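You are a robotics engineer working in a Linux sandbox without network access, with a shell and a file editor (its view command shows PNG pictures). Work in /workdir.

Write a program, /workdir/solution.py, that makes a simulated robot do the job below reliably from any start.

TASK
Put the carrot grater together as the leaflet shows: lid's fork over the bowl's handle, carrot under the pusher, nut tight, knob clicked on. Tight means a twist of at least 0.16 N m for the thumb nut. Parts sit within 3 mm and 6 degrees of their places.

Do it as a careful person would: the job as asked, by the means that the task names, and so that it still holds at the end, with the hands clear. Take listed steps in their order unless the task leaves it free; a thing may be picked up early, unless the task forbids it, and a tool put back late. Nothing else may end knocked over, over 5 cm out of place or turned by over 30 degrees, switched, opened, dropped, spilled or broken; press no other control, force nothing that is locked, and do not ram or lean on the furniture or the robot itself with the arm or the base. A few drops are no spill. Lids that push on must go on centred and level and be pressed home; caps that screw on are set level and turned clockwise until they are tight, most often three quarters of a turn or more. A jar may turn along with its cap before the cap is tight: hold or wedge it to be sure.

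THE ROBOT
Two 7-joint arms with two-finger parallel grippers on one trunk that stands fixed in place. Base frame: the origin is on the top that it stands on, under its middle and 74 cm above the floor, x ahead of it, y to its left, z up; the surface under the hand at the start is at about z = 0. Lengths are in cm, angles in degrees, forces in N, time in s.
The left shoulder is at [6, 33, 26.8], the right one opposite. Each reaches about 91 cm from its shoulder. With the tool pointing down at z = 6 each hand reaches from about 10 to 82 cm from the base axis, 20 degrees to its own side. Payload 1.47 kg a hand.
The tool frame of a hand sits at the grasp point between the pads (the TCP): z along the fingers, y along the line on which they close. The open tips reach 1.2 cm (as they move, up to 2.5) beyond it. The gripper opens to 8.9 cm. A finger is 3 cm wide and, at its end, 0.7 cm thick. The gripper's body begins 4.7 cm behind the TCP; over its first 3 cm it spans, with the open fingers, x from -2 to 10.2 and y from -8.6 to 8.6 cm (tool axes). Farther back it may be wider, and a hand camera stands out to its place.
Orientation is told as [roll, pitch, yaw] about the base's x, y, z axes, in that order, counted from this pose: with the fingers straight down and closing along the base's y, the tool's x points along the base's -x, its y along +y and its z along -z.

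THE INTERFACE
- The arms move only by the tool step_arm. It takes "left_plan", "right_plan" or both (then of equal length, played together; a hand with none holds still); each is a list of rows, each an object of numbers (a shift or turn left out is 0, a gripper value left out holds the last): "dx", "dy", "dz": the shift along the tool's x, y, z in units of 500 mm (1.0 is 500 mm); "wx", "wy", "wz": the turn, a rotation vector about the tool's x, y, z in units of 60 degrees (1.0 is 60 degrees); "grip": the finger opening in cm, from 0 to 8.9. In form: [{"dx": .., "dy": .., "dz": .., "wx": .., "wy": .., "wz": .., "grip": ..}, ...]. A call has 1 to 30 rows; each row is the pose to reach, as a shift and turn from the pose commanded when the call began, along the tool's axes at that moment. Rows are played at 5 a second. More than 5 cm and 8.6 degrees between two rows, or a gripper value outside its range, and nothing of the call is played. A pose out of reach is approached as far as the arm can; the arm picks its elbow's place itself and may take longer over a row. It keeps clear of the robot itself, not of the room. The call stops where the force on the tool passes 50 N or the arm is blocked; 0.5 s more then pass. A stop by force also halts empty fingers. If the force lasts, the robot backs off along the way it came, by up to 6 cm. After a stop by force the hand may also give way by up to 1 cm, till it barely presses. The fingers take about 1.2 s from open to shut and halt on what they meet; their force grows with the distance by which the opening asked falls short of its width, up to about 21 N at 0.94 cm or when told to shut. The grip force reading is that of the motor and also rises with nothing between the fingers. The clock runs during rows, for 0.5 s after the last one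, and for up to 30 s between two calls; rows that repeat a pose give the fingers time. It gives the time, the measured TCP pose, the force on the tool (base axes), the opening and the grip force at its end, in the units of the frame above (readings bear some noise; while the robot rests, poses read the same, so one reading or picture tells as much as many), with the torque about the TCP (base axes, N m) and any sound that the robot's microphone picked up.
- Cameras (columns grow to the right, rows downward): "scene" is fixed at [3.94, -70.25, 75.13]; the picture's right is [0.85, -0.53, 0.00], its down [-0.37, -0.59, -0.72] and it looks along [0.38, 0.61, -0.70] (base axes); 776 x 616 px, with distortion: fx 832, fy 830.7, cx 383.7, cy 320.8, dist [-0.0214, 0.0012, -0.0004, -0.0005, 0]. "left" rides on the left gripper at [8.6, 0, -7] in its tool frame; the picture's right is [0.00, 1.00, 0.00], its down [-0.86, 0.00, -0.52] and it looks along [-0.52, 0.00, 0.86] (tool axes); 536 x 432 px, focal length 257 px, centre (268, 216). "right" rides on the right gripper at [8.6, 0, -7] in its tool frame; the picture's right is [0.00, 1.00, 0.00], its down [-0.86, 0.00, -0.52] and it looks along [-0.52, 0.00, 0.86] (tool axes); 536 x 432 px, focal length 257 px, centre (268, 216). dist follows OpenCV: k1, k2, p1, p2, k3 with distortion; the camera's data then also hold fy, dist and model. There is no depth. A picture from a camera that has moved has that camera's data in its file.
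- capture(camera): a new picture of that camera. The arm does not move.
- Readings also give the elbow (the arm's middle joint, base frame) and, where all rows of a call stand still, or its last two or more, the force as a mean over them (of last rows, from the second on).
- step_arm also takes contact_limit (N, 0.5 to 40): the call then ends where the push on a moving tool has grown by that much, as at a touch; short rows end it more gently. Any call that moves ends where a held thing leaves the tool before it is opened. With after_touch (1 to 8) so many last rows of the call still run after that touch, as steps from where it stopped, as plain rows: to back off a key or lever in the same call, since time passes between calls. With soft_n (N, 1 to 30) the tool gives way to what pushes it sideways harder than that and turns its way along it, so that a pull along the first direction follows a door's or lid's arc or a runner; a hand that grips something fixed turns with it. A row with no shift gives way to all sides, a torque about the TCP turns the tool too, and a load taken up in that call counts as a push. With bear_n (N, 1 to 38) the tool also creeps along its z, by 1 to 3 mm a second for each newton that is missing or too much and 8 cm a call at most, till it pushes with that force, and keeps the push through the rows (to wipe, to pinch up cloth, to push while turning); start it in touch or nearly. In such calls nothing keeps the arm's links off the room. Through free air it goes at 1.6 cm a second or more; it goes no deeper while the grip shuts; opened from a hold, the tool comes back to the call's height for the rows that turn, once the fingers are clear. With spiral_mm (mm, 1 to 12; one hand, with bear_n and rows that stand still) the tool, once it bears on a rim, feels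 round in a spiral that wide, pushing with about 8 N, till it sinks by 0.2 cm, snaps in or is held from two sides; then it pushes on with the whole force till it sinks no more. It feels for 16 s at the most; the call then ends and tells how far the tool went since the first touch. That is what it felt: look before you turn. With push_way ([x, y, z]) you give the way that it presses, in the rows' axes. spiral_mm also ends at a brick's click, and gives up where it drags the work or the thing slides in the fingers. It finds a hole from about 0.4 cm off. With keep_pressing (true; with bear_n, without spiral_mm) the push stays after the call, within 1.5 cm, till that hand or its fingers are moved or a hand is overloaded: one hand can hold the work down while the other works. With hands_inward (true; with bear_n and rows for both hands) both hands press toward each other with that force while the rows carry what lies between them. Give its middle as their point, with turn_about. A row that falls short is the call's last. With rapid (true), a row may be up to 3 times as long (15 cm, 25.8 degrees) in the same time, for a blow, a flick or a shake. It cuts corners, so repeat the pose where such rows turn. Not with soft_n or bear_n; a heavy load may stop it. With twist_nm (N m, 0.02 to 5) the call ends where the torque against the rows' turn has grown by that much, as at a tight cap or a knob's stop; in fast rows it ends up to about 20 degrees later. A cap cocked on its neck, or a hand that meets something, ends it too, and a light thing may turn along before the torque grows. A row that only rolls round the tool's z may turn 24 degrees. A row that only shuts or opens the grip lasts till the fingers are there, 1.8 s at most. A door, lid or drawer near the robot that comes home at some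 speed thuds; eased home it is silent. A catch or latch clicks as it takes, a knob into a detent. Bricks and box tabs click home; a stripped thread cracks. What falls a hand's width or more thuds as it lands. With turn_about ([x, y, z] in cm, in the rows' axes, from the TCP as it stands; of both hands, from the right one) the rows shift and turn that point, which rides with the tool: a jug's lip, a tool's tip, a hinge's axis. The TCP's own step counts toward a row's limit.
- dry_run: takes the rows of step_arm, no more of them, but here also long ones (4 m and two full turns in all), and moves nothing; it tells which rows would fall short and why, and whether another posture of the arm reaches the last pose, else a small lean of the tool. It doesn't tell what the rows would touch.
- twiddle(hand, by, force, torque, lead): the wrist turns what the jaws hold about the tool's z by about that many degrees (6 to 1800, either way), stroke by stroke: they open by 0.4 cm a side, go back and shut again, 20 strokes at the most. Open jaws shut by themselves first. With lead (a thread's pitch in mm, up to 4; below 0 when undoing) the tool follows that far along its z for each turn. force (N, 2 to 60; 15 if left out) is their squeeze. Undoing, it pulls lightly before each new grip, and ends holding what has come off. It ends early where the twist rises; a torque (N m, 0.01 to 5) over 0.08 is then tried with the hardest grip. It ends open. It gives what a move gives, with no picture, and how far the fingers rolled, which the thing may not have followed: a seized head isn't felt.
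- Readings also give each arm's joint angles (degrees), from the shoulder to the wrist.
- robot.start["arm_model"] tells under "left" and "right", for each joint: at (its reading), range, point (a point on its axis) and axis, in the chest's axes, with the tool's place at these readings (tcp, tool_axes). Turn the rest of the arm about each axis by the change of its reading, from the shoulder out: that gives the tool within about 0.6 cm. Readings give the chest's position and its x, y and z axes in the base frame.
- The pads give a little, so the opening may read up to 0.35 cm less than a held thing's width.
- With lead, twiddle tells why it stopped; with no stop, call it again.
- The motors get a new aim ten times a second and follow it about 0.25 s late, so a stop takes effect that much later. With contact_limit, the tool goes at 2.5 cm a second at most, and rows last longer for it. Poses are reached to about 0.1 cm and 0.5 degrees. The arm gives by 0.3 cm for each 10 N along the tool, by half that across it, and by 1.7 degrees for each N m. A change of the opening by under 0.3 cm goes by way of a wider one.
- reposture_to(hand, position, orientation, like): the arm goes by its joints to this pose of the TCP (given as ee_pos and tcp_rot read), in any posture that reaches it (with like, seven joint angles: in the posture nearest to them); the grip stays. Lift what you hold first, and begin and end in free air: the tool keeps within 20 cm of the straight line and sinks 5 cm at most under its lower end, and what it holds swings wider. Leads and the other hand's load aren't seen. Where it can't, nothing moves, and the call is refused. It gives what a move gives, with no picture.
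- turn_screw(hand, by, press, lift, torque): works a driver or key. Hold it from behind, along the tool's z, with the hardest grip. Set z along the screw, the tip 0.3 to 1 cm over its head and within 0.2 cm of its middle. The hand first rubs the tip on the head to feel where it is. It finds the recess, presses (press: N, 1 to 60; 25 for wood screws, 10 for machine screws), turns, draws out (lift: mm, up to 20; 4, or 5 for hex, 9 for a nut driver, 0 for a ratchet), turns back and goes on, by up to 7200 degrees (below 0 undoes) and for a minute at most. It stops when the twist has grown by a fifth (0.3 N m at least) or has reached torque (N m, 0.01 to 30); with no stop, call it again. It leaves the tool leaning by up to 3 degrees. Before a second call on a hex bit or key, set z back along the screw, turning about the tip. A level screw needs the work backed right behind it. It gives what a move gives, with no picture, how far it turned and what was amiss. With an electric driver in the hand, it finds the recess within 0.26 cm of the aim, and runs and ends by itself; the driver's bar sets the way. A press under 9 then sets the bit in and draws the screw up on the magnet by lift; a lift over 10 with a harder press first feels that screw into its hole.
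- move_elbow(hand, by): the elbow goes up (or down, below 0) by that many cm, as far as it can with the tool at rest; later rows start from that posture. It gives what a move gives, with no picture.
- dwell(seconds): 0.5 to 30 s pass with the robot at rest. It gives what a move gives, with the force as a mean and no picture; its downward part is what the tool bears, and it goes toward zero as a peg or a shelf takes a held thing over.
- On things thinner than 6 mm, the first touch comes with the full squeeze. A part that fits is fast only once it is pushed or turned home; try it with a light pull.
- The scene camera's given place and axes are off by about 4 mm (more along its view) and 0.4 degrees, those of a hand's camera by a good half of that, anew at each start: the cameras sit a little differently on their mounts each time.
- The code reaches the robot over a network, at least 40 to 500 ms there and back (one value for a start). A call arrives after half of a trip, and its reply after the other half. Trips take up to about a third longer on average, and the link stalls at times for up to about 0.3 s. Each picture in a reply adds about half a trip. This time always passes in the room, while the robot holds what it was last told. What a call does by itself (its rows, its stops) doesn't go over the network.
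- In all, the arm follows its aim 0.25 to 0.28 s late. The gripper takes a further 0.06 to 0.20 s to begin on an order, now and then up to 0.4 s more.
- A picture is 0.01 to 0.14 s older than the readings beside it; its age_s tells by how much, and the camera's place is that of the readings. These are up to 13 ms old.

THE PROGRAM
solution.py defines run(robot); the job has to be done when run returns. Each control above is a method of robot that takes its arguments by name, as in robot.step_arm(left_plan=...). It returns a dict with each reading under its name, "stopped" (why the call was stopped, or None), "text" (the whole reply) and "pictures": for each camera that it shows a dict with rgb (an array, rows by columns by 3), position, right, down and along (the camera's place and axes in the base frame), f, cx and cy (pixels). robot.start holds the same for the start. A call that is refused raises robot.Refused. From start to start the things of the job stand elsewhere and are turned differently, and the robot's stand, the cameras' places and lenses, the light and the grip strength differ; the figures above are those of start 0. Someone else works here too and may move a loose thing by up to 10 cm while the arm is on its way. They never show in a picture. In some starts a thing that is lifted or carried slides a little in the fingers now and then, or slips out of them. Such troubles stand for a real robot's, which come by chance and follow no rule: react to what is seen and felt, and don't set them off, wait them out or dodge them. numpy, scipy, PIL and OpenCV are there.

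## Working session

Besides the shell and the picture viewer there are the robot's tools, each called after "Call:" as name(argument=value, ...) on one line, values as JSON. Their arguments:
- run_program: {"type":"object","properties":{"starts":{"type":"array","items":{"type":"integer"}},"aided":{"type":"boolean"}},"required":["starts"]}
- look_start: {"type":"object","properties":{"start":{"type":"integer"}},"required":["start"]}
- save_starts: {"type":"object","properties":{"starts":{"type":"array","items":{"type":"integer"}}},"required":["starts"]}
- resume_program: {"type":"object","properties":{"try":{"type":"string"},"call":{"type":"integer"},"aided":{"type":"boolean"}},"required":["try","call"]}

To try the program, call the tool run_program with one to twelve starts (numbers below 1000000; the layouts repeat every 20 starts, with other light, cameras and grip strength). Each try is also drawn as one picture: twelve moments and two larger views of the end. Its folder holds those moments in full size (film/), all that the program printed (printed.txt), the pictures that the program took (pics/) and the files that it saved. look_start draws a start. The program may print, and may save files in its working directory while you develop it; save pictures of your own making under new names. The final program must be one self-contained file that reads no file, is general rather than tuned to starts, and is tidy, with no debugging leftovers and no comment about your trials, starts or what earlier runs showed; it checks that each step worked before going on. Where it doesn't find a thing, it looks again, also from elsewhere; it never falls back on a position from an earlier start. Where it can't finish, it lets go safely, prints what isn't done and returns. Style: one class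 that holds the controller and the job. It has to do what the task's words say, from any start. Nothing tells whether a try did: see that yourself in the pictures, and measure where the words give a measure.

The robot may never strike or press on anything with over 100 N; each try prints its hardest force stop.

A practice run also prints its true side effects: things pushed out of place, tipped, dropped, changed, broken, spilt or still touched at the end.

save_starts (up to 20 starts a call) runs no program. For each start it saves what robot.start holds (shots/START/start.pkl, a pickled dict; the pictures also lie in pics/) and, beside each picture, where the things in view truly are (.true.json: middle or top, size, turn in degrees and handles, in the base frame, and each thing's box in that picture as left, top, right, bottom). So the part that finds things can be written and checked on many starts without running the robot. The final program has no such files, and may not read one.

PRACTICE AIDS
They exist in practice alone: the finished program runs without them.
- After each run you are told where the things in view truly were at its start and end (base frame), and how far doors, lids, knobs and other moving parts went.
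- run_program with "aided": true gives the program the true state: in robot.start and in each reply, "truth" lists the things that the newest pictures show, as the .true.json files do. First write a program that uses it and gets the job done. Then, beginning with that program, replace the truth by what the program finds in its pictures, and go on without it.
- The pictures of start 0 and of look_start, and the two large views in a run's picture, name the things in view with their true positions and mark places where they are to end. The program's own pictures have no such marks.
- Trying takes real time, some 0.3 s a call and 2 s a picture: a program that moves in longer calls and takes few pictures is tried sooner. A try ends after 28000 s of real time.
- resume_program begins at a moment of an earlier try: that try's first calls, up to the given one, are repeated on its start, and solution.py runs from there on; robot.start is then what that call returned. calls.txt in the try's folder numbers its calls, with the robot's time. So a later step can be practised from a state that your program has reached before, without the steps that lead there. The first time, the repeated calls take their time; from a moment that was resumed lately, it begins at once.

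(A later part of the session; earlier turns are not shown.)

```bash
cd /workdir && ls runs | grep 047 | head -20; L=runs/047_start1011/log.txt; n=$(grep -n "> install carrot" $L | head -1 | cut -d: -f1); sed -n "$n,\$p" $L | grep -v "settle\b.*fit\|fit_held\|refit" | cut -c1-210 | head -110; cat src/d_planning.py
```

```text
047_start1003
047_start1005
047_start1009
047_start1011
047_start1017
047_start1032
047_start1042
047_start1070
047_start1072
047_start1094
047_start2014
047_start93
 392.5 > install carrot
 392.5  > pick carrot
 403.3   plan carrot = plan(right [ 21.67 -13.49   5.64] h31 t0 -> [39.3   2.67 14.5 ] h45 t-0 spare 2.2 cost 0.7) 
 410.6   #44 right [ 21.78 -13.4   10.73] h31 t-0 TRUE [21.7, -13.5, 2.9] y-160.0 t0
 410.6   plan carrot = plan(right [ 21.7  -13.42   5.65] h36 t-0 -> [39.3   2.67 14.5 ] h45 t-0 spare 2.2 cost -0.2) 
 415.6   #45 right [ 21.77 -13.37   5.68] h36 t-0 TRUE [21.7, -13.5, 2.9] y-160.0 t0
 417.2   set_grip right 0 = None 2.73 F 27.9
 419.7   #46 right [ 21.8  -13.38  10.72] h36 t-0 TRUE [21.7, -13.5, 7.9] y-159.0 t0
 424.2  PRINT TEST DROP carrot from [ 24.83 -10.06  16.04] y-172.3 l0.3
 428.4  set_grip right 0 = None 0.01 F 23.2
 436.0 PRINT Trouble: the carrot slipped out of the fingers.
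 436.0 > install carrot
 436.0  > pick carrot
 436.0   > search carrot
 442.5    #47 right [41.28 -0.03 23.67] h-24 t-15 TRUE [22.9, -6.9, 2.3] y-148.0 t88
 446.6    #48 right [40.64  3.34 23.78] h47 t-15 TRUE [22.9, -6.9, 2.3] y-148.0 t88
 450.7    #49 right [37.28  3.8  23.69] h116 t-15 TRUE [22.9, -6.9, 2.3] y-148.0 t88
 450.7    locate carrot <3> True = True 
 450.7   search  = True 
 463.2   plan carrot = plan(left [22.59 -6.48  4.4 ] h-58 t2 -> [33.49 17.98  4.39] h2 t2 spare 2.0 cost 0.8 DETOUR) 
 473.1   #50 left [22.64 -6.49  9.31] h-58 t3 TRUE [22.9, -6.9, 2.3] y-148.0 t88
 473.1   plan carrot = plan(left [22.59 -6.42  4.39] h-58 t2 -> [33.49 17.98  4.39] h2 t2 spare 2.0 cost -0.2 DETOUR) 
 479.5   #51 left [22.66 -6.43  4.35] h-58 t3 TRUE [22.9, -6.9, 2.3] y-148.0 t88
 481.1   set_grip left 0 = None 2.77 F 28.6
 483.7   #52 left [22.68 -6.43  9.36] h-58 t3 TRUE [22.9, -6.9, 7.3] y-149.0 t88
 483.7  > set_down 
 497.7   play left <29> = False {'contact_limit': 2.5} at [33.5  17.94  4.36] h3 t2 off [-0.03 -0.01 -1.2 ] F [-0.8, -0.3, 0.2] T [0.02, 0.05, -0.01] g 2.77 stopped in row 17 (left hand): touch; the com  H [-3.
 497.7   > let_go 
 501.3  > pick carrot
 506.7    reaches right <6> <1> <11> <2> = False [6, 1, 11, 2]
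 506.7    reaches right <6> <1> <12> <2> = False [6, 1, 12, 2]
 506.7    reaches right <6> <1> <11> <2> = False [6, 1, 11, 2]
 506.7    reaches right <6> <1> <10> <2> = False [6, 1, 10, 2]
 506.7    reaches right <6> <1> <11> <2> = False [6, 1, 11, 2]
 506.7    reaches right <6> <1> <10> <2> = False [6, 1, 10, 2]
 506.7    reaches right <11> <1> <12> <2> = False [11, 1, 12, 2]
 506.7    reaches left <5> <1> <12> <2> = False [5, 1, 12, 2]
 506.7    reaches right <6> <1> <10> <2> = False [6, 1, 10, 2]
 506.7    reaches right <6> <1> <12> <2> = False [6, 1, 12, 2]
 506.7    reaches right <11> <1> <12> <2> = False [11, 1, 12, 2]
 506.7    reaches left <5> <1> <12> <2> = False [5, 1, 12, 2]
 506.7   plan carrot = plan(left [33.48 17.89  4.39] h2 t2 -> [33.49 17.99  4.39] h2 t2 spare 2.2 cost 0.4 DETOUR) 
 517.4   #53 left [33.39 17.9   9.47] h2 t3 TRUE [34.0, 17.8, 2.3] y-89.0 t88
 523.7    reaches right <6> <1> <11> <2> = False [6, 1, 11, 2]
 523.7    reaches right <6> <1> <12> <2> = False [6, 1, 12, 2]
 523.7    reaches right <6> <1> <11> <2> = False [6, 1, 11, 2]
 523.7    reaches right <6> <1> <10> <2> = False [6, 1, 10, 2]
 523.7    reaches right <6> <1> <11> <2> = False [6, 1, 11, 2]
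 523.7    reaches right <6> <1> <10> <2> = False [6, 1, 10, 2]
 523.7    reaches right <11> <1> <12> <2> = False [11, 1, 12, 2]
 523.7    reaches left <5> <1> <12> <2> = False [5, 1, 12, 2]
 523.7    reaches right <6> <1> <10> <2> = False [6, 1, 10, 2]
 523.7    reaches right <6> <1> <12> <2> = False [6, 1, 12, 2]
 523.7    reaches right <11> <1> <12> <2> = False [11, 1, 12, 2]
 523.7    reaches left <5> <1> <12> <2> = False [5, 1, 12, 2]
 523.7   plan carrot = plan(left [33.46 17.77  4.38] h1 t2 -> [33.49 17.99  4.39] h1 t2 spare 2.2 cost 0.4 DETOUR) 
 532.9   #54 left [33.44 17.71  9.41] h2 t3 TRUE [34.0, 17.8, 2.3] y-89.0 t88
 539.1    reaches right <6> <1> <11> <2> = False [6, 1, 11, 2]
 539.1    reaches right <6> <1> <12> <2> = False [6, 1, 12, 2]
 539.1    reaches right <6> <1> <11> <2> = False [6, 1, 11, 2]
 539.1    reaches right <6> <1> <10> <2> = False [6, 1, 10, 2]
 539.1    reaches right <6> <1> <11> <2> = False [6, 1, 11, 2]
 539.1    reaches right <6> <1> <10> <2> = False [6, 1, 10, 2]
 539.1    reaches right <11> <1> <12> <2> = False [11, 1, 12, 2]
 539.1    reaches left <5> <1> <12> <2> = False [5, 1, 12, 2]
 539.1    reaches right <6> <1> <10> <2> = False [6, 1, 10, 2]
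 539.1    reaches right <6> <1> <12> <2> = False [6, 1, 12, 2]
 539.1    reaches right <11> <1> <12> <2> = False [11, 1, 12, 2]
 539.1    reaches left <5> <1> <12> <2> = False [5, 1, 12, 2]
 539.1   plan carrot = plan(left [33.48 17.8   4.38] h1 t2 -> [33.49 17.99  4.39] h1 t2 spare 2.2 cost 0.4 DETOUR) 
 548.3   #55 left [33.45 17.74  9.46] h2 t3 TRUE [34.0, 17.8, 2.3] y-89.0 t88
 554.6    reaches right <6> <1> <11> <2> = False [6, 1, 11, 2]
 554.6    reaches right <6> <1> <12> <2> = False [6, 1, 12, 2]
 554.6    reaches right <6> <1> <11> <2> = False [6, 1, 11, 2]
 554.6    reaches right <6> <1> <10> <2> = False [6, 1, 10, 2]
 554.6    reaches right <6> <1> <11> <2> = False [6, 1, 11, 2]
 554.6    reaches right <6> <1> <10> <2> = False [6, 1, 10, 2]
 554.6    reaches right <11> <1> <12> <2> = False [11, 1, 12, 2]
 554.6    reaches left <5> <1> <12> <2> = False [5, 1, 12, 2]
 554.6    reaches right <6> <1> <10> <2> = False [6, 1, 10, 2]
 554.6    reaches right <6> <1> <12> <2> = False [6, 1, 12, 2]
 554.6    reaches right <11> <1> <12> <2> = False [11, 1, 12, 2]
 554.6    reaches left <5> <1> <12> <2> = False [5, 1, 12, 2]
 554.6   plan carrot = plan(left [33.47 17.78  4.38] h1 t2 -> [33.49 17.99  4.39] h1 t2 spare 2.2 cost 0.4 DETOUR) 
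 564.0   #56 left [33.41 17.76  9.34] h1 t2 TRUE [34.0, 17.8, 2.3] y-89.0 t88
 570.3    reaches right <6> <1> <11> <2> = False [6, 1, 11, 2]
 570.3    reaches right <6> <1> <12> <2> = False [6, 1, 12, 2]
 570.3    reaches right <6> <1> <11> <2> = False [6, 1, 11, 2]
 570.3    reaches right <6> <1> <10> <2> = False [6, 1, 10, 2]
 570.3    reaches right <6> <1> <11> <2> = False [6, 1, 11, 2]
 570.3    reaches right <6> <1> <10> <2> = False [6, 1, 10, 2]
 570.3    reaches right <11> <1> <12> <2> = False [11, 1, 12, 2]
 570.3    reaches left <5> <1> <12> <2> = False [5, 1, 12, 2]
 570.3    reaches right <6> <1> <10> <2> = False [6, 1, 10, 2]
 570.3    reaches right <6> <1> <12> <2> = False [6, 1, 12, 2]
 570.3    reaches right <11> <1> <12> <2> = False [11, 1, 12, 2]
 570.3    reaches left <5> <1> <12> <2> = False [5, 1, 12, 2]
 570.3   plan carrot = plan(left [33.48 17.81  4.38] h2 t2 -> [33.49 17.99  4.39] h2 t2 spare 2.2 cost 0.4 DETOUR) 
 570.3 PRINT Trouble: the hand did not settle over the carrot.
 570.3 > install carrot
 570.3  > pick carrot
 570.3    reaches right <6> <1> <11> <2> = False [6, 1, 11, 2]
 570.3    reaches right <6> <1> <12> <2> = False [6, 1, 12, 2]
 570.3    reaches right <6> <1> <11> <2> = False [6, 1, 11, 2]
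 570.3    reaches right <6> <1> <10> <2> = False [6, 1, 10, 2]
 570.3    reaches right <6> <1> <11> <2> = False [6, 1, 11, 2]
 570.3    reaches right <6> <1> <10> <2> = False [6, 1, 10, 2]
 570.3    reaches right <11> <1> <12> <2> = False [11, 1, 12, 2]
 570.3    reaches right <6> <1> <10> <2> = False [6, 1, 10, 2]
 570.3    reaches right <6> <1> <12> <2> = False [6, 1, 12, 2]

# ---------------------------------------------------------------- routes

def polar(hand, tool):
    """A tool pose as its arm sees it: radius, azimuth, height, the wrist's roll and two leans."""
    heading, offset = yaw(tool @ attitude(0)), tool[:3, 3] - BASES[hand]
    return np.r_[length(offset[:2]), bearing(offset), offset[2], wrapped(heading - bearing(offset)),
                 change(pose(), spin(-heading) @ tool @ attitude(0))[3:5]]


def from_polar(hand, values):
    radius, azimuth, height, roll, *leans = values
    return (pose(BASES[hand], (0, 0, azimuth)) @ pose((radius, 0, height), (0, 0, roll))
            @ pose(turn=(*leans, 0)) @ attitude(0))


def swing(hand, start, end, step):
    """Poses round the arm's foot from `start` to `end`, about `step` apart, that begin and end gently."""
    first = polar(hand, start)
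    way = polar(hand, end) - first
    distance = length([way[0], way[2], np.radians(way[1]) * max(first[0], first[0] + way[0])])
    turn = abs(way[1] + way[3]) + length(way[4:])
    shares = np.linspace(0, 1, int(max(distance / step, turn / (2.2 + step))) + 2)[1:]
    return [from_polar(hand, first + way * share ** 2 * (3 - 2 * share)) for share in shares]


def line(start, end, step):
    """Poses along the straight way from `start` to `end`, at most `step` apart."""
    way = change(start, end)
    count = int(max(length(way[:3]) / step, length(way[3:]) / min(2.2 + 2 * step, 8))) + 1
    return [nudged(start, *(way * share).reshape(2, 3)) for share in np.linspace(0, 1, count + 1)[1:]]


def overhead(tool, level):
    """A pose taken up to a level, and on the way out of the shadow of the arms' shoulders."""
    rise = max(level - tool[2, 3], 0)
    away = min(((tool[:3, 3] - base) * (1, 1, 0) for base in BASES.values()), key=length)
    return nudged(tool, rise * UP + away / length(away) * np.clip(19 - length(away), 0, rise))


def arch(hand, start, end, level, reach, step):
    """Poses that go up to a level, across at no more than `reach` from the arm's foot, and down."""
    first, last = overhead(start, level), overhead(end, level)
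    drawn_in = [from_polar(hand, np.r_[reach, values[1:]])
                for values in (polar(hand, first), polar(hand, last)) if values[0] > reach]
    stations = [first, *drawn_in, last]
    across = [place for leg in zip(stations, stations[1:]) for place in swing(hand, *leg, step)]
    return line(start, first, step) + across + line(last, end, step)


def nearest(poses, tool):
    """The pose on a way that a tool has got to."""
    index = min(range(len(poses)), key=lambda i: apart(poses[i], tool))
    around = poses[max(index - 1, 0):index + 2]
    return min((place for pair in zip(around, around[1:]) for place in [pair[0]] + line(*pair, .03)),
               key=lambda place: apart(place, tool))


def descent(start, end, catches):
    """Heights on the way down, close together near the catches and the end."""
    heights = [start]
    while heights[-1] > end:
        careful = any(-.35 < heights[-1] - catch < .75 for catch in (*catches, end + .1))
        heights.append(max(heights[-1] - (.09 if careful else .4), end))
    return heights


def rows(start, poses):
    """The poses as rows of step_arm."""
    steps = [change(pose(), inverse(start) @ place) / (50, 50, 50, 60, 60, 60) for place in poses]
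    return [dict(zip(('dx', 'dy', 'dz', 'wx', 'wy', 'wz'), step.tolist())) for step in steps]


def clearance(hand, tools, balls, scene):
    """The least distance between a scene and the balls of a hand, with its wrist, at some poses."""
    tools = np.reshape(tools, (-1, 4, 4))
    centres = tools[:, None, :3, 3] + balls[:, :3] @ tools[:, :3, :3].transpose(0, 2, 1)
    axis = tools[:, :3, 2]
    wrist = tools[:, :3, 3] - 27 * axis
    inward = BASES[hand] + 50 * UP - wrist
    inward -= axis * (inward * axis).sum(axis=1)[:, None]
    housing = wrist + 7.6 * inward / length(inward)[:, None]
    return gap(np.r_[centres.reshape(-1, 3), housing],
               np.r_[np.tile(balls[:, 3], len(tools)), np.full(len(tools), 5.5)], scene)


def route(hand, start, end, balls, scene, step, lowest):
    """The lowest clear way between two poses. It is empty if there is none."""
    room = min(1.5, clearance(hand, [start, end], balls, scene))
    levels = np.arange(max(min(start[2, 3], end[2, 3]), lowest), 50, 2.5)
    far = max(polar(hand, start)[0], polar(hand, end)[0])
    ways = product(levels, [retreat for retreat in (0, 10, 20, 30) if retreat == 0 or far - retreat > 25])
    for margin, (level, retreat) in product((room - .2, room - .7), sorted(ways, key=sum)):
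        if clearance(hand, arch(hand, start, end, level, far - retreat + 1, 1.5), balls, scene) > margin:
            return arch(hand, start, end, level, far - retreat + 1, step)
    return []


def strain(hand, tools):
    """How awkward poses are for an arm: about 1 when they are hard, and endless out of reach."""
    def beyond(excess, scale):
        return (np.maximum(excess, 0) / scale) ** 2

    offset = tools[..., :3, 3] - BASES[hand]
    wrist = offset - 27 * (tools[..., :3, 2] + UP)
    near, far = length(wrist[..., :2]), length(wrist)
    slope = np.radians(np.interp(far, (30, 45, 70), (72, 62, 30))) - np.arctan2(wrist[..., 2], near)
    slope = np.minimum(slope, np.radians(70))
    forearm = wrist * (1, 1, 0) * (np.cos(slope) / near)[..., None] - np.sin(slope)[..., None] * UP
    forearm = np.einsum('...i,...ij->...j', forearm, tools[..., :3, :3])
    roll, bend = bearing(forearm), np.degrees(np.arccos(np.clip(forearm[..., 2], -1, 1)))
    crowding = length((tools[..., :3, 3] + BASES[hand] * (-1, 1, 0))[..., :2])
    cost = ((roll / 150) ** 4 + beyond(30 - bend, 20) + beyond(bend - 100, 40) + beyond(27 - far, 8)
            + beyond(far - 45, 22) + beyond(32 - crowding, 12))
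    wound = (abs(roll) > 165) | (abs(wrapped(yaw(tools @ attitude(0)) - bearing(offset))) > 160)
    return np.where(wound | (abs(bearing(offset)) > 110) | (far > 70) | (far < 18) | (near < 12), np.inf, cost)


def viewpoint(spot, distance, heading, tilt):
    """The tool pose whose camera looks straight at `spot`."""
    return pose(spot) @ attitude(heading, tilt) @ pose(-CAMERA[:3, 3] - distance * CAMERA[:3, 2])
```

```bash
cd /workdir && sed -n 1,244p src/a_geometry.py; cat dev/sub.py dev/t_shove.py dev/build.py
```

```text
"""Assembles the carrot grater with two arms and their hand cameras.

Every part has a small solid model. The models are fitted to the edges in the pictures, keep the
hands clear of things, and give the grasps. Lengths are in cm, angles in degrees, forces in N.
"""
from contextlib import suppress
from functools import cache, partial
from heapq import merge
from itertools import chain, islice, product, takewhile, tee
from types import SimpleNamespace as Record

import cv2
import numpy as np
from scipy.spatial.transform import Rotation

NOTHING, WHITE, STEEL, BLACK, ORANGE, GREEN, CLEAR, FINGER, GROUND = range(9)
UP = np.array([0., 0., 1.])


# ---------------------------------------------------------------- poses (4 x 4 matrices)

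def pose(place=(0, 0, 0), turn=(0, 0, 0)):
    """The pose at `place`, turned by the rotation vector `turn`."""
    result = np.eye(4)
    result[:3, :3] = Rotation.from_rotvec(turn, degrees=True).as_matrix()
    result[:3, 3] = place
    return result


def spin(angle):
    return pose(turn=(0, 0, angle))


def inverse(frame):
    return np.linalg.inv(frame)


def apply(frame, points):
    return np.asarray(points) @ frame[:3, :3].T + frame[:3, 3]


def nudged(frame, shift=(0, 0, 0), turn=(0, 0, 0)):
    """The pose shifted, and turned about its own origin, along the outer axes."""
    result = pose(turn=turn) @ frame
    result[:3, 3] = frame[:3, 3] + shift
    return result


def change(start, end):
    """The shift and turn (six numbers) that nudge `start` to `end`."""
    turn = Rotation.from_matrix(end[:3, :3] @ start[:3, :3].T).as_rotvec(degrees=True)
    return np.r_[end[:3, 3] - start[:3, 3], turn]


def length(vector):
    return np.linalg.norm(vector, axis=-1)


def apart(start, end):
    """The distance between two poses; ten degrees count as a centimetre."""
    return length(change(start, end) * (1, 1, 1, .1, .1, .1))


def wrapped(angle, period=360):
    return (angle + period / 2) % period - period / 2


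def bearing(vector):
    return np.degrees(np.arctan2(vector[..., 1], vector[..., 0]))


def lean(frame):
    """The angle between the z axis of a pose and the vertical."""
    return np.degrees(np.arccos(np.clip(frame[2, 2], -1, 1)))


def lying(frame):
    return 45 < lean(frame) < 135


def yaw(frame):
    """How far a pose is turned about the vertical."""
    return np.degrees(np.arctan2(frame[..., 1, 0] - frame[..., 0, 1], frame[..., 0, 0] + frame[..., 1, 1]))


def upright(frame):
    return pose(frame[:3, 3], (0, 0, yaw(frame)))


def raised(frame, height):
    return pose(height * UP) @ frame


def about(point, turn):
    """The motion that turns things about a point."""
    return pose(point, turn) @ pose(np.negative(point))


def attitude(heading, tilt=0):
    """A hand that points down, its camera toward `heading`, leaning to that side by `tilt`."""
    return spin(heading) @ pose(turn=(0, tilt, 0)) @ pose(turn=(180, 0, 0))


# ---------------------------------------------------------------- solids
# A solid lists its edges as samples (point, step along the edge, the normals of both faces).
# `hit` tells how far rays go till they meet it, `distance` how far points are from it.

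def edge_line(start, end, normal, other):
    count = int(np.clip(length(end - start) / .2, 2, 40))
    step = (end - start) / count
    return [(start + step * (i + .5), step, normal, other) for i in range(count)]


def outside(*gaps):
    """The signed distance to a body, from the gaps to it along axes at right angles."""
    gaps = np.stack(gaps, axis=-1)
    return length(np.maximum(gaps, 0)) + np.minimum(gaps.max(axis=-1), 0)


def lathe(colour, profile, x=0.):
    """A solid of revolution about the upright through (x, 0); (r, z) runs anticlockwise."""
    first = np.array(profile, float)
    run = np.roll(first, -1, axis=0) - first
    normals = run[:, ::-1] * (1, -1) / length(run)[:, None]
    centre = np.array([x, 0, 0])
    rise = np.where(run[:, 1] == 0, 1e-3 * run[:, 0], run[:, 1])
    slope = run[:, 0] / rise
    (inner, low), (outer, high) = first.min(axis=0), first.max(axis=0)

    def swept(pair, angle):
        return np.array([pair[0] * np.cos(angle), pair[0] * np.sin(angle), pair[1]])

    edges = []
    for i, corner in enumerate(first):
        count = int(np.clip(corner[0] * 30, 20, 110)) if corner[0] else 0
        for angle in np.linspace(0, 2 * np.pi, count, endpoint=False):
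            step = swept((2 * np.pi * corner[0] / count, 0), angle + np.pi / 2)
            edges.append((centre + swept(corner, angle), step,
                          swept(normals[i - 1], angle), swept(normals[i], angle)))

    def contour(eye):
        eye, lines = eye - centre, []
        for corner, side, normal in zip(first, run, normals):
            if normal[0] > .3:
                cosine = (normal @ corner - normal[1] * eye[2]) / (normal[0] * length(eye[:2]) + 1e-9)
                for sign in (-1, 1) if abs(cosine) < .97 else ():
                    angle = np.arctan2(eye[1], eye[0]) + sign * np.arccos(cosine)
                    lines += edge_line(centre + swept(corner, angle), centre + swept(corner + side, angle),
                                       swept(normal, angle - .1), swept(normal, angle + .1))
        return lines

    def hit(eye, rays):
        eye = eye - centre
        radius, widening = first[:, 0] + slope * (eye[2] - first[:, 1]), slope * rays[:, 2:]
        a = (rays[:, :2] ** 2).sum(axis=1)[:, None] - widening ** 2
        b = (rays[:, :2] @ eye[:2])[:, None] - radius * widening
        root = np.sqrt(b ** 2 - a * (eye[:2] @ eye[:2] - radius ** 2))
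        reach = np.stack([(root - b) / a, (-root - b) / a])
        share = (eye[2] + reach * rays[:, 2:] - first[:, 1]) / rise
        return np.where((reach > 0) & (share >= 0) & (share <= 1), reach, np.inf).min(axis=(0, 2))

    def distance(points):
        radius, z = np.hypot(points[..., 0] - x, points[..., 1]), points[..., 2]
        return outside(np.maximum(radius - outer, inner - radius if inner else -np.inf),
                       np.maximum(low - z, z - high))

    return Record(colour=colour, edges=edges, contour=contour, hit=hit, distance=distance)


def rod(colour, radius, low, high, bore=0., x=0.):
    return lathe(colour, [(bore, low), (radius, low), (radius, high), (bore, high)], x)


def prism(colour, corners, low, high):
    """An upright prism on anticlockwise corners."""
    first = np.array(corners, float)
    run = np.roll(first, -1, axis=0) - first
    normals = np.c_[run[:, 1], -run[:, 0], np.zeros(len(run))] / length(run)[:, None]
    edges = []
    for i, (corner, side) in enumerate(zip(first, run)):
        edges += edge_line(np.r_[corner, high], np.r_[corner + side, high], normals[i], UP)
        if high > low:
            edges += edge_line(np.r_[corner, low], np.r_[corner + side, low], normals[i], -UP)
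            edges += edge_line(np.r_[corner, low], np.r_[corner, high], normals[i - 1], normals[i])

    def hit(eye, rays):
        start, facing = first - eye[:2], rays[:, :2] @ normals[:, :2].T
        reach = (start * normals[:, :2]).sum(axis=1) / facing
        share = (rays[:, :2] @ run.T * reach - (start * run).sum(axis=1)) / (run ** 2).sum(axis=1)
        crossed = (share >= 0) & (share < 1)
        z = eye[2] + reach * rays[:, 2:]
        nearest = np.where(crossed & (reach > 0) & (z >= low) & (z <= high), reach, np.inf).min(axis=1)
        face = (np.clip(eye[2], low, high) - eye[2]) / rays[:, 2]
        on_face = (face > 0) & ((crossed & (reach > face[:, None])).sum(axis=1) % 2 == 1)
        return np.where(on_face, np.minimum(face, nearest), nearest)

    def distance(points):
        beyond = points[:, :2] @ normals[:, :2].T - (first * normals[:, :2]).sum(axis=1)
        return outside(beyond.max(axis=1), np.maximum(low - points[:, 2], points[:, 2] - high))

    return Record(colour=colour, edges=edges, contour=lambda eye: [], hit=hit, distance=distance)


def block(colour, xs, ys, zs):
    return prism(colour, [(xs[0], ys[0]), (xs[1], ys[0]), (xs[1], ys[1]), (xs[0], ys[1])], *zs)


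def square(colour, half, low, high):
    return block(colour, (-half, half), (-half, half), (low, high))


def shape(*solids, marks=()):
    """A rigid thing. `marks` are seen by their edges but hide nothing (holes, clear plastic)."""
    drawn = solids + tuple(marks)
    edges = np.array([edge for solid in drawn for edge in solid.edges])
    colours = np.concatenate([[solid.colour] * len(solid.edges) for solid in drawn])
    middle = (edges[:, 0].min(axis=0) + edges[:, 0].max(axis=0)) / 2
    return Record(solids=solids, drawn=drawn, edges=edges, colours=colours, middle=middle,
                  radius=length(edges[:, 0] - middle).max())


def cast(scene, eye, rays):
    """How far each ray goes in a scene of (shape, pose) pairs, and the colour that it meets."""
    depth, colour = np.full(len(rays), np.inf), np.full(len(rays), NOTHING)
    for form, place in scene:
        origin, local = apply(inverse(place), eye), rays @ place[:3, :3]
        near = np.flatnonzero(length(np.cross(local, form.middle - origin)) < form.radius + .1)
        for solid in form.solids if len(near) else ():
            with np.errstate(all='ignore'):
                reach = solid.hit(origin, local[near])
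            first = reach < depth[near]
            depth[near[first]], colour[near[first]] = reach[first], solid.colour
    return depth, colour


def gap(centres, radii, scene):
    """The least distance between some balls and a scene, up to 5 cm."""
    least = 5.
    for form, place in scene:
        local = apply(inverse(place), centres)
        near = length(local - form.middle) < form.radius + radii + least
        for solid in form.solids if near.any() else ():
            least = min(least, (solid.distance(local[near]) - radii[near]).min())
    return least
def sub(f, a, b):
    f = '/workdir/src/' + dict(a='a_geometry', b='b_models', c='c_vision', d='d_planning', e='e_grasps', f='f_job')[f] + '.py'
    s = open(f).read()
    if isinstance(a, tuple):
        assert s.count(a[0]) == 1, (f, a[0], s.count(a[0])); i = s.index(a[0]); j = s.index(a[1], i) if a[1] else len(s); s = s[:i] + b + s[j:]
    else:
        assert s.count(a) == 1, (f, a, s.count(a)); s = s.replace(a, b)
    open(f, 'w').write(s)
_plan = GraterJob.plan
_sh = None
def plan_(j, name):
    global _sh
    if _sh is None:
        rng = np.random.default_rng(int(abs(j.robot.start['right_ee_pos'][1] * 100 + j.robot.start['pictures']['scene']['position'][0] * 1e5)))
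        _sh = list(rng.choice(STEPS, 1, replace=False))
    if name in _sh and j.robot.start.get('truth'):
        _sh.remove(name); print('TEST SHOVE', name, P(j.places[name]))
        j.shove(name); j.lose(name, j.places[name]); raise RuntimeError('test')
    return _plan(j, name)
GraterJob.plan = plan_
import sys, glob
s = ''.join(open(f).read() + '\n' for f in sorted(glob.glob('/workdir/src/[a-z]_*.py'))).rstrip('\n') + '\n'
for t in sys.argv[1:]: s += '\n\n' + open(f'/workdir/dev/{t}.py').read()
open('/workdir/solution.py', 'w').write(s)
```

```bash
cd /workdir && L=runs/047_start1009/log.txt; n=$(grep -n "> install nut" $L | head -1 | cut -d: -f1); sed -n "$n,\$p" $L | cut -c1-230 | head -80; grep -h "height_over_seat nut" runs/04[467]*/log.txt | awk '{print $(NF-7), $0}' | cut -c1-120 | awk '{print $8}' | sort -n | tr '\n' ' '
```

```text
 630.1 > install nut
 630.1  > pick nut
 630.1   plan nut = plan(right [ 19.19 -27.56   3.11] h2 t30 -> [ 39.05 -16.48  19.67] h105 t30 spare 2.2 cost 1.1) 
 640.7   #75 right [ 19.16 -27.56   8.1 ] h2 t30 TRUE [18.7, -27.6, 0.7] y155.0 t0
 640.7   settle rec [ 18.7  -27.58  -0.04] y62.1 l0.0 <1> = fit([ 18.64 -27.56  -0.05] y64.6 l0.0 s0.72 e192 sc1.12) 
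 640.7   plan nut = plan(right [ 19.12 -27.65   3.1 ] h-10 t30 -> [ 39.05 -16.48  19.67] h105 t30 spare 2.2 cost 0.3) 
 646.5   #76 right [ 19.14 -27.63   3.1 ] h-10 t30 TRUE [18.7, -27.6, 0.7] y155.0 t0
 648.2   set_grip right 0 = None 2.5 F 28.8
 650.9   #77 right [ 19.1  -27.67   8.07] h-10 t30 TRUE [18.7, -27.6, 5.7] y155.0 t0
 650.9   fit_held rec rec [1.08 0.   3.  ] h-76 t8 <1> 1.40 = fit([ 1.09 -0.03  2.99] y-104.3 l149.7 s0.64 e163) moved [ 0.01 -0.03 -0.01 -0.06  0.23 -0.26]
 656.4  PRINT TEST DROP nut from [ 25.61 -24.29  12.67] y130.2 l0.3
 660.5  set_grip right 0 = None 0.0 F 21.7
 669.6 PRINT Trouble: the nut slipped out of the fingers.
 669.6 > install nut
 669.6  > pick nut
 669.6   > search nut
 681.1    #78 right [ 41.3  -19.07  23.63] h-44 t-15 TRUE [25.5, -24.3, 1.7] y-137.0 t180
 685.4    #79 right [ 41.97 -15.71  23.68] h26 t-15 TRUE [25.5, -24.3, 1.7] y-137.0 t180
 689.7    #80 right [ 38.91 -14.04  23.69] h96 t-15 TRUE [25.5, -24.3, 1.7] y-137.0 t180
 689.7     settle rec [ 25.6  -23.67   1.94] y-90.5 l104.1 <3> = fit([ 25.79 -24.73   2.25] y92.1 l90.0 s0.45 e189 sc0.88) 
 689.7     settle rec [ 25.51 -24.31   1.04] y29.9 l0.8 <3> = fit([ 25.49 -24.33   0.98] y49.3 l0.0 s0.61 e199 sc1.05) 
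 689.7     settle rec [ 25.52 -24.32   2.44] h-142 t0 <3> = fit([ 25.49 -24.34   0.98] y-141.2 l0.0 s0.64 e198 sc1.08) 
 689.7    locate nut <3> True = True 
 689.7   search  = True 
 689.7   plan nut = plan(right [ 25.49 -24.34   3.71] h54 t0 -> [ 39.17 -16.96  19.26] h30 t0 spare 2.2 cost 1.0) 
 713.1   #81 right [ 25.54 -24.34   8.67] h54 t0 TRUE [25.5, -24.3, 1.7] y-137.0 t180
 713.1   settle rec [ 25.49 -24.34   0.98] y-141.2 l0.0 <1> = fit([ 25.49 -24.35   0.97] y-138.8 l0.0 s0.76 e159 sc1.19) 
 713.1   plan nut = plan(right [ 25.49 -24.35   3.7 ] h56 t-0 -> [ 39.17 -16.96  19.26] h30 t0 spare 2.2 cost 0.3) 
 718.4   #82 right [ 25.43 -24.36   3.67] h56 t-0 TRUE [25.5, -24.3, 1.7] y-137.0 t180
 720.3   set_grip right 0 = None 2.51 F 27.8
 723.0   #83 right [ 25.52 -24.36   8.75] h56 t-0 TRUE [25.6, -24.3, 6.8] y-138.0 t180
 723.0   fit_held rec rec [ 0.08 -0.    2.69] h-165 t-0 <1> 1.40 = fit([ 0.09 -0.01  2.69] y-25.1 l179.4 s0.63 e193) moved [ 0.01 -0.01 -0.01  0.05  0.2   0.24]
 723.0  > insert 
 729.5   #84 right [ 39.15 -17.05  21.24] h30 t1 TRUE [39.2, -17.0, 19.3] y-164.0 t179
 729.5   fit_held rec rec [ 0.09 -0.01  2.69] h-164 t-1 <1> 1.40 = fit([ 0.09 -0.01  2.68] y-48.2 l179.3 s0.65 e193) moved [ 0.   -0.01 -0.    0.14  0.07 -0.15]
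 729.5   refit spindle <1> <4> = True fit([ 39.21 -16.93   1.72] y-90.1 l0.2 s0.69 e28)
 736.1   play right <21> = True {'contact_limit': 2.5} at [ 39.12 -17.03  18.96] h30 t1 off [ 0.02  0.03 -0.  ] F [0.9, 0.1, -0.1] T [-0.01, 0.01, 0.0] g 2.51   H [-0.03 -0.04 -0.25]
 736.1  > let_go 
 738.8   > look_over 
 744.3    #85 right [ 39.24 -16.98  23.02] h90 t0 TRUE [39.2, -16.9, 16.8] y-166.0 t176
 748.9    #86 right [ 39.23 -16.93  22.95] h15 t0 TRUE [39.2, -16.9, 16.8] y-166.0 t176
 753.4    #87 right [ 39.26 -16.92  22.95] h-60 t0 TRUE [39.2, -16.9, 16.8] y-166.0 t176
 753.4    refit lid <3> = True fit([ 39.22 -16.92   6.26] y-90.5 l1.0 s0.70 e1059)
 753.4    refit bowl <3> = True fit([ 39.23 -16.95   0.96] y-90.4 l0.0 s0.68 e63)
 753.4    refit spindle <3> = True fit([ 39.22 -16.92   1.72] y-67.5 l0.3 s0.78 e54)
 753.4    refit crank <3> = True fit([ 39.14 -16.91  14.58] y-85.2 l3.6 s0.68 e547)
 753.4   look_over  = <3> 
 753.4   height_over_seat nut <3> <2> = -0.42 fit([ 39.17 -16.91  16.1 ] y-165.6 l2.3 s0.66 e502)
 753.4  sits nut = True 
 753.4 > tighten 
 753.4  > cage 1.34
 765.1   play right <10> = True {'contact_limit': 4} at [ 39.76 -24.08  16.24] h-85 t60 off [-0.03 -0.01 -0.06] F [0.4, 0.1, 0.8] T [-0.01, -0.02, 0.02] g 2.76  
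 767.8   swing_crank right <0> = None 
 767.8  > screw 
 783.7   set_grip left 0 = None 2.44 F 27.4
 794.1   set_grip left 0 = None 2.45 F 27.8
 804.4   set_grip left 0 = None 2.41 F 28.4
 815.0   set_grip left 0 = None 2.45 F 28.4
 825.3   set_grip left 0 = None 2.41 F 28.4
 836.0   set_grip left 0 = None 2.39 F 27.9
 846.9   set_grip left 0 = None 2.4 F 27.8
 857.6   set_grip left 0 = None 2.41 F 27.3
 868.1   set_grip left 0 = None 2.43 F 27.5
 878.8   set_grip left 0 = None 2.41 F 28.2
 889.4   set_grip left 0 = None 2.42 F 27.6
 899.6   set_grip left 0 = None 2.39 F 27.9
 910.1   set_grip left 0 = None 2.42 F 27.7
 920.8   set_grip left 0 = None 2.39 F 27.7
 931.5   set_grip left 0 = None 2.45 F 27.8
 942.1   set_grip left 0 = None 2.43 F 28.0
 952.7   set_grip left 0 = None 2.43 F 28.1
 963.4   set_grip left 0 = None 2.45 F 28.1
 974.0   set_grip left 0 = None 2.42 F 28.1
 984.6   set_grip left 0 = None 2.41 F 27.7
 995.6   set_grip left 0 = None 2.36 F 27.9
1006.2   set_grip left 0 = None 2.37 F 27.6
1016.6   set_grip left 0 = None 2.39 F 27.7
1021.6   play left <4> = True  at [ 39.1  -16.89  18.89] h-52 t-0 off [ 0.04 -0.07 -0.03] F [0.9, -0.7, 0.8] T [0.02, 0.01, 0.07] g 2.39  
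1027.0   set_grip left 0 = None 2.41 F 28.1
1037.7   set_grip left 0 = None 2.41 F 27.3
-0.66 -0.65 -0.60 -0.59 -0.58 -0.56 -0.54 -0.54 -0.51 -0.51 -0.50 -0.49 -0.48 -0.47 -0.46 -0.44 -0.42 -0.40 -0.03 -0.00 0.00 inf 0.01 0.01 0.05 0.06 0.08 0.08 0.10 0.10 0.11 0.12 0.12 0.15 0.16 0.20 
```

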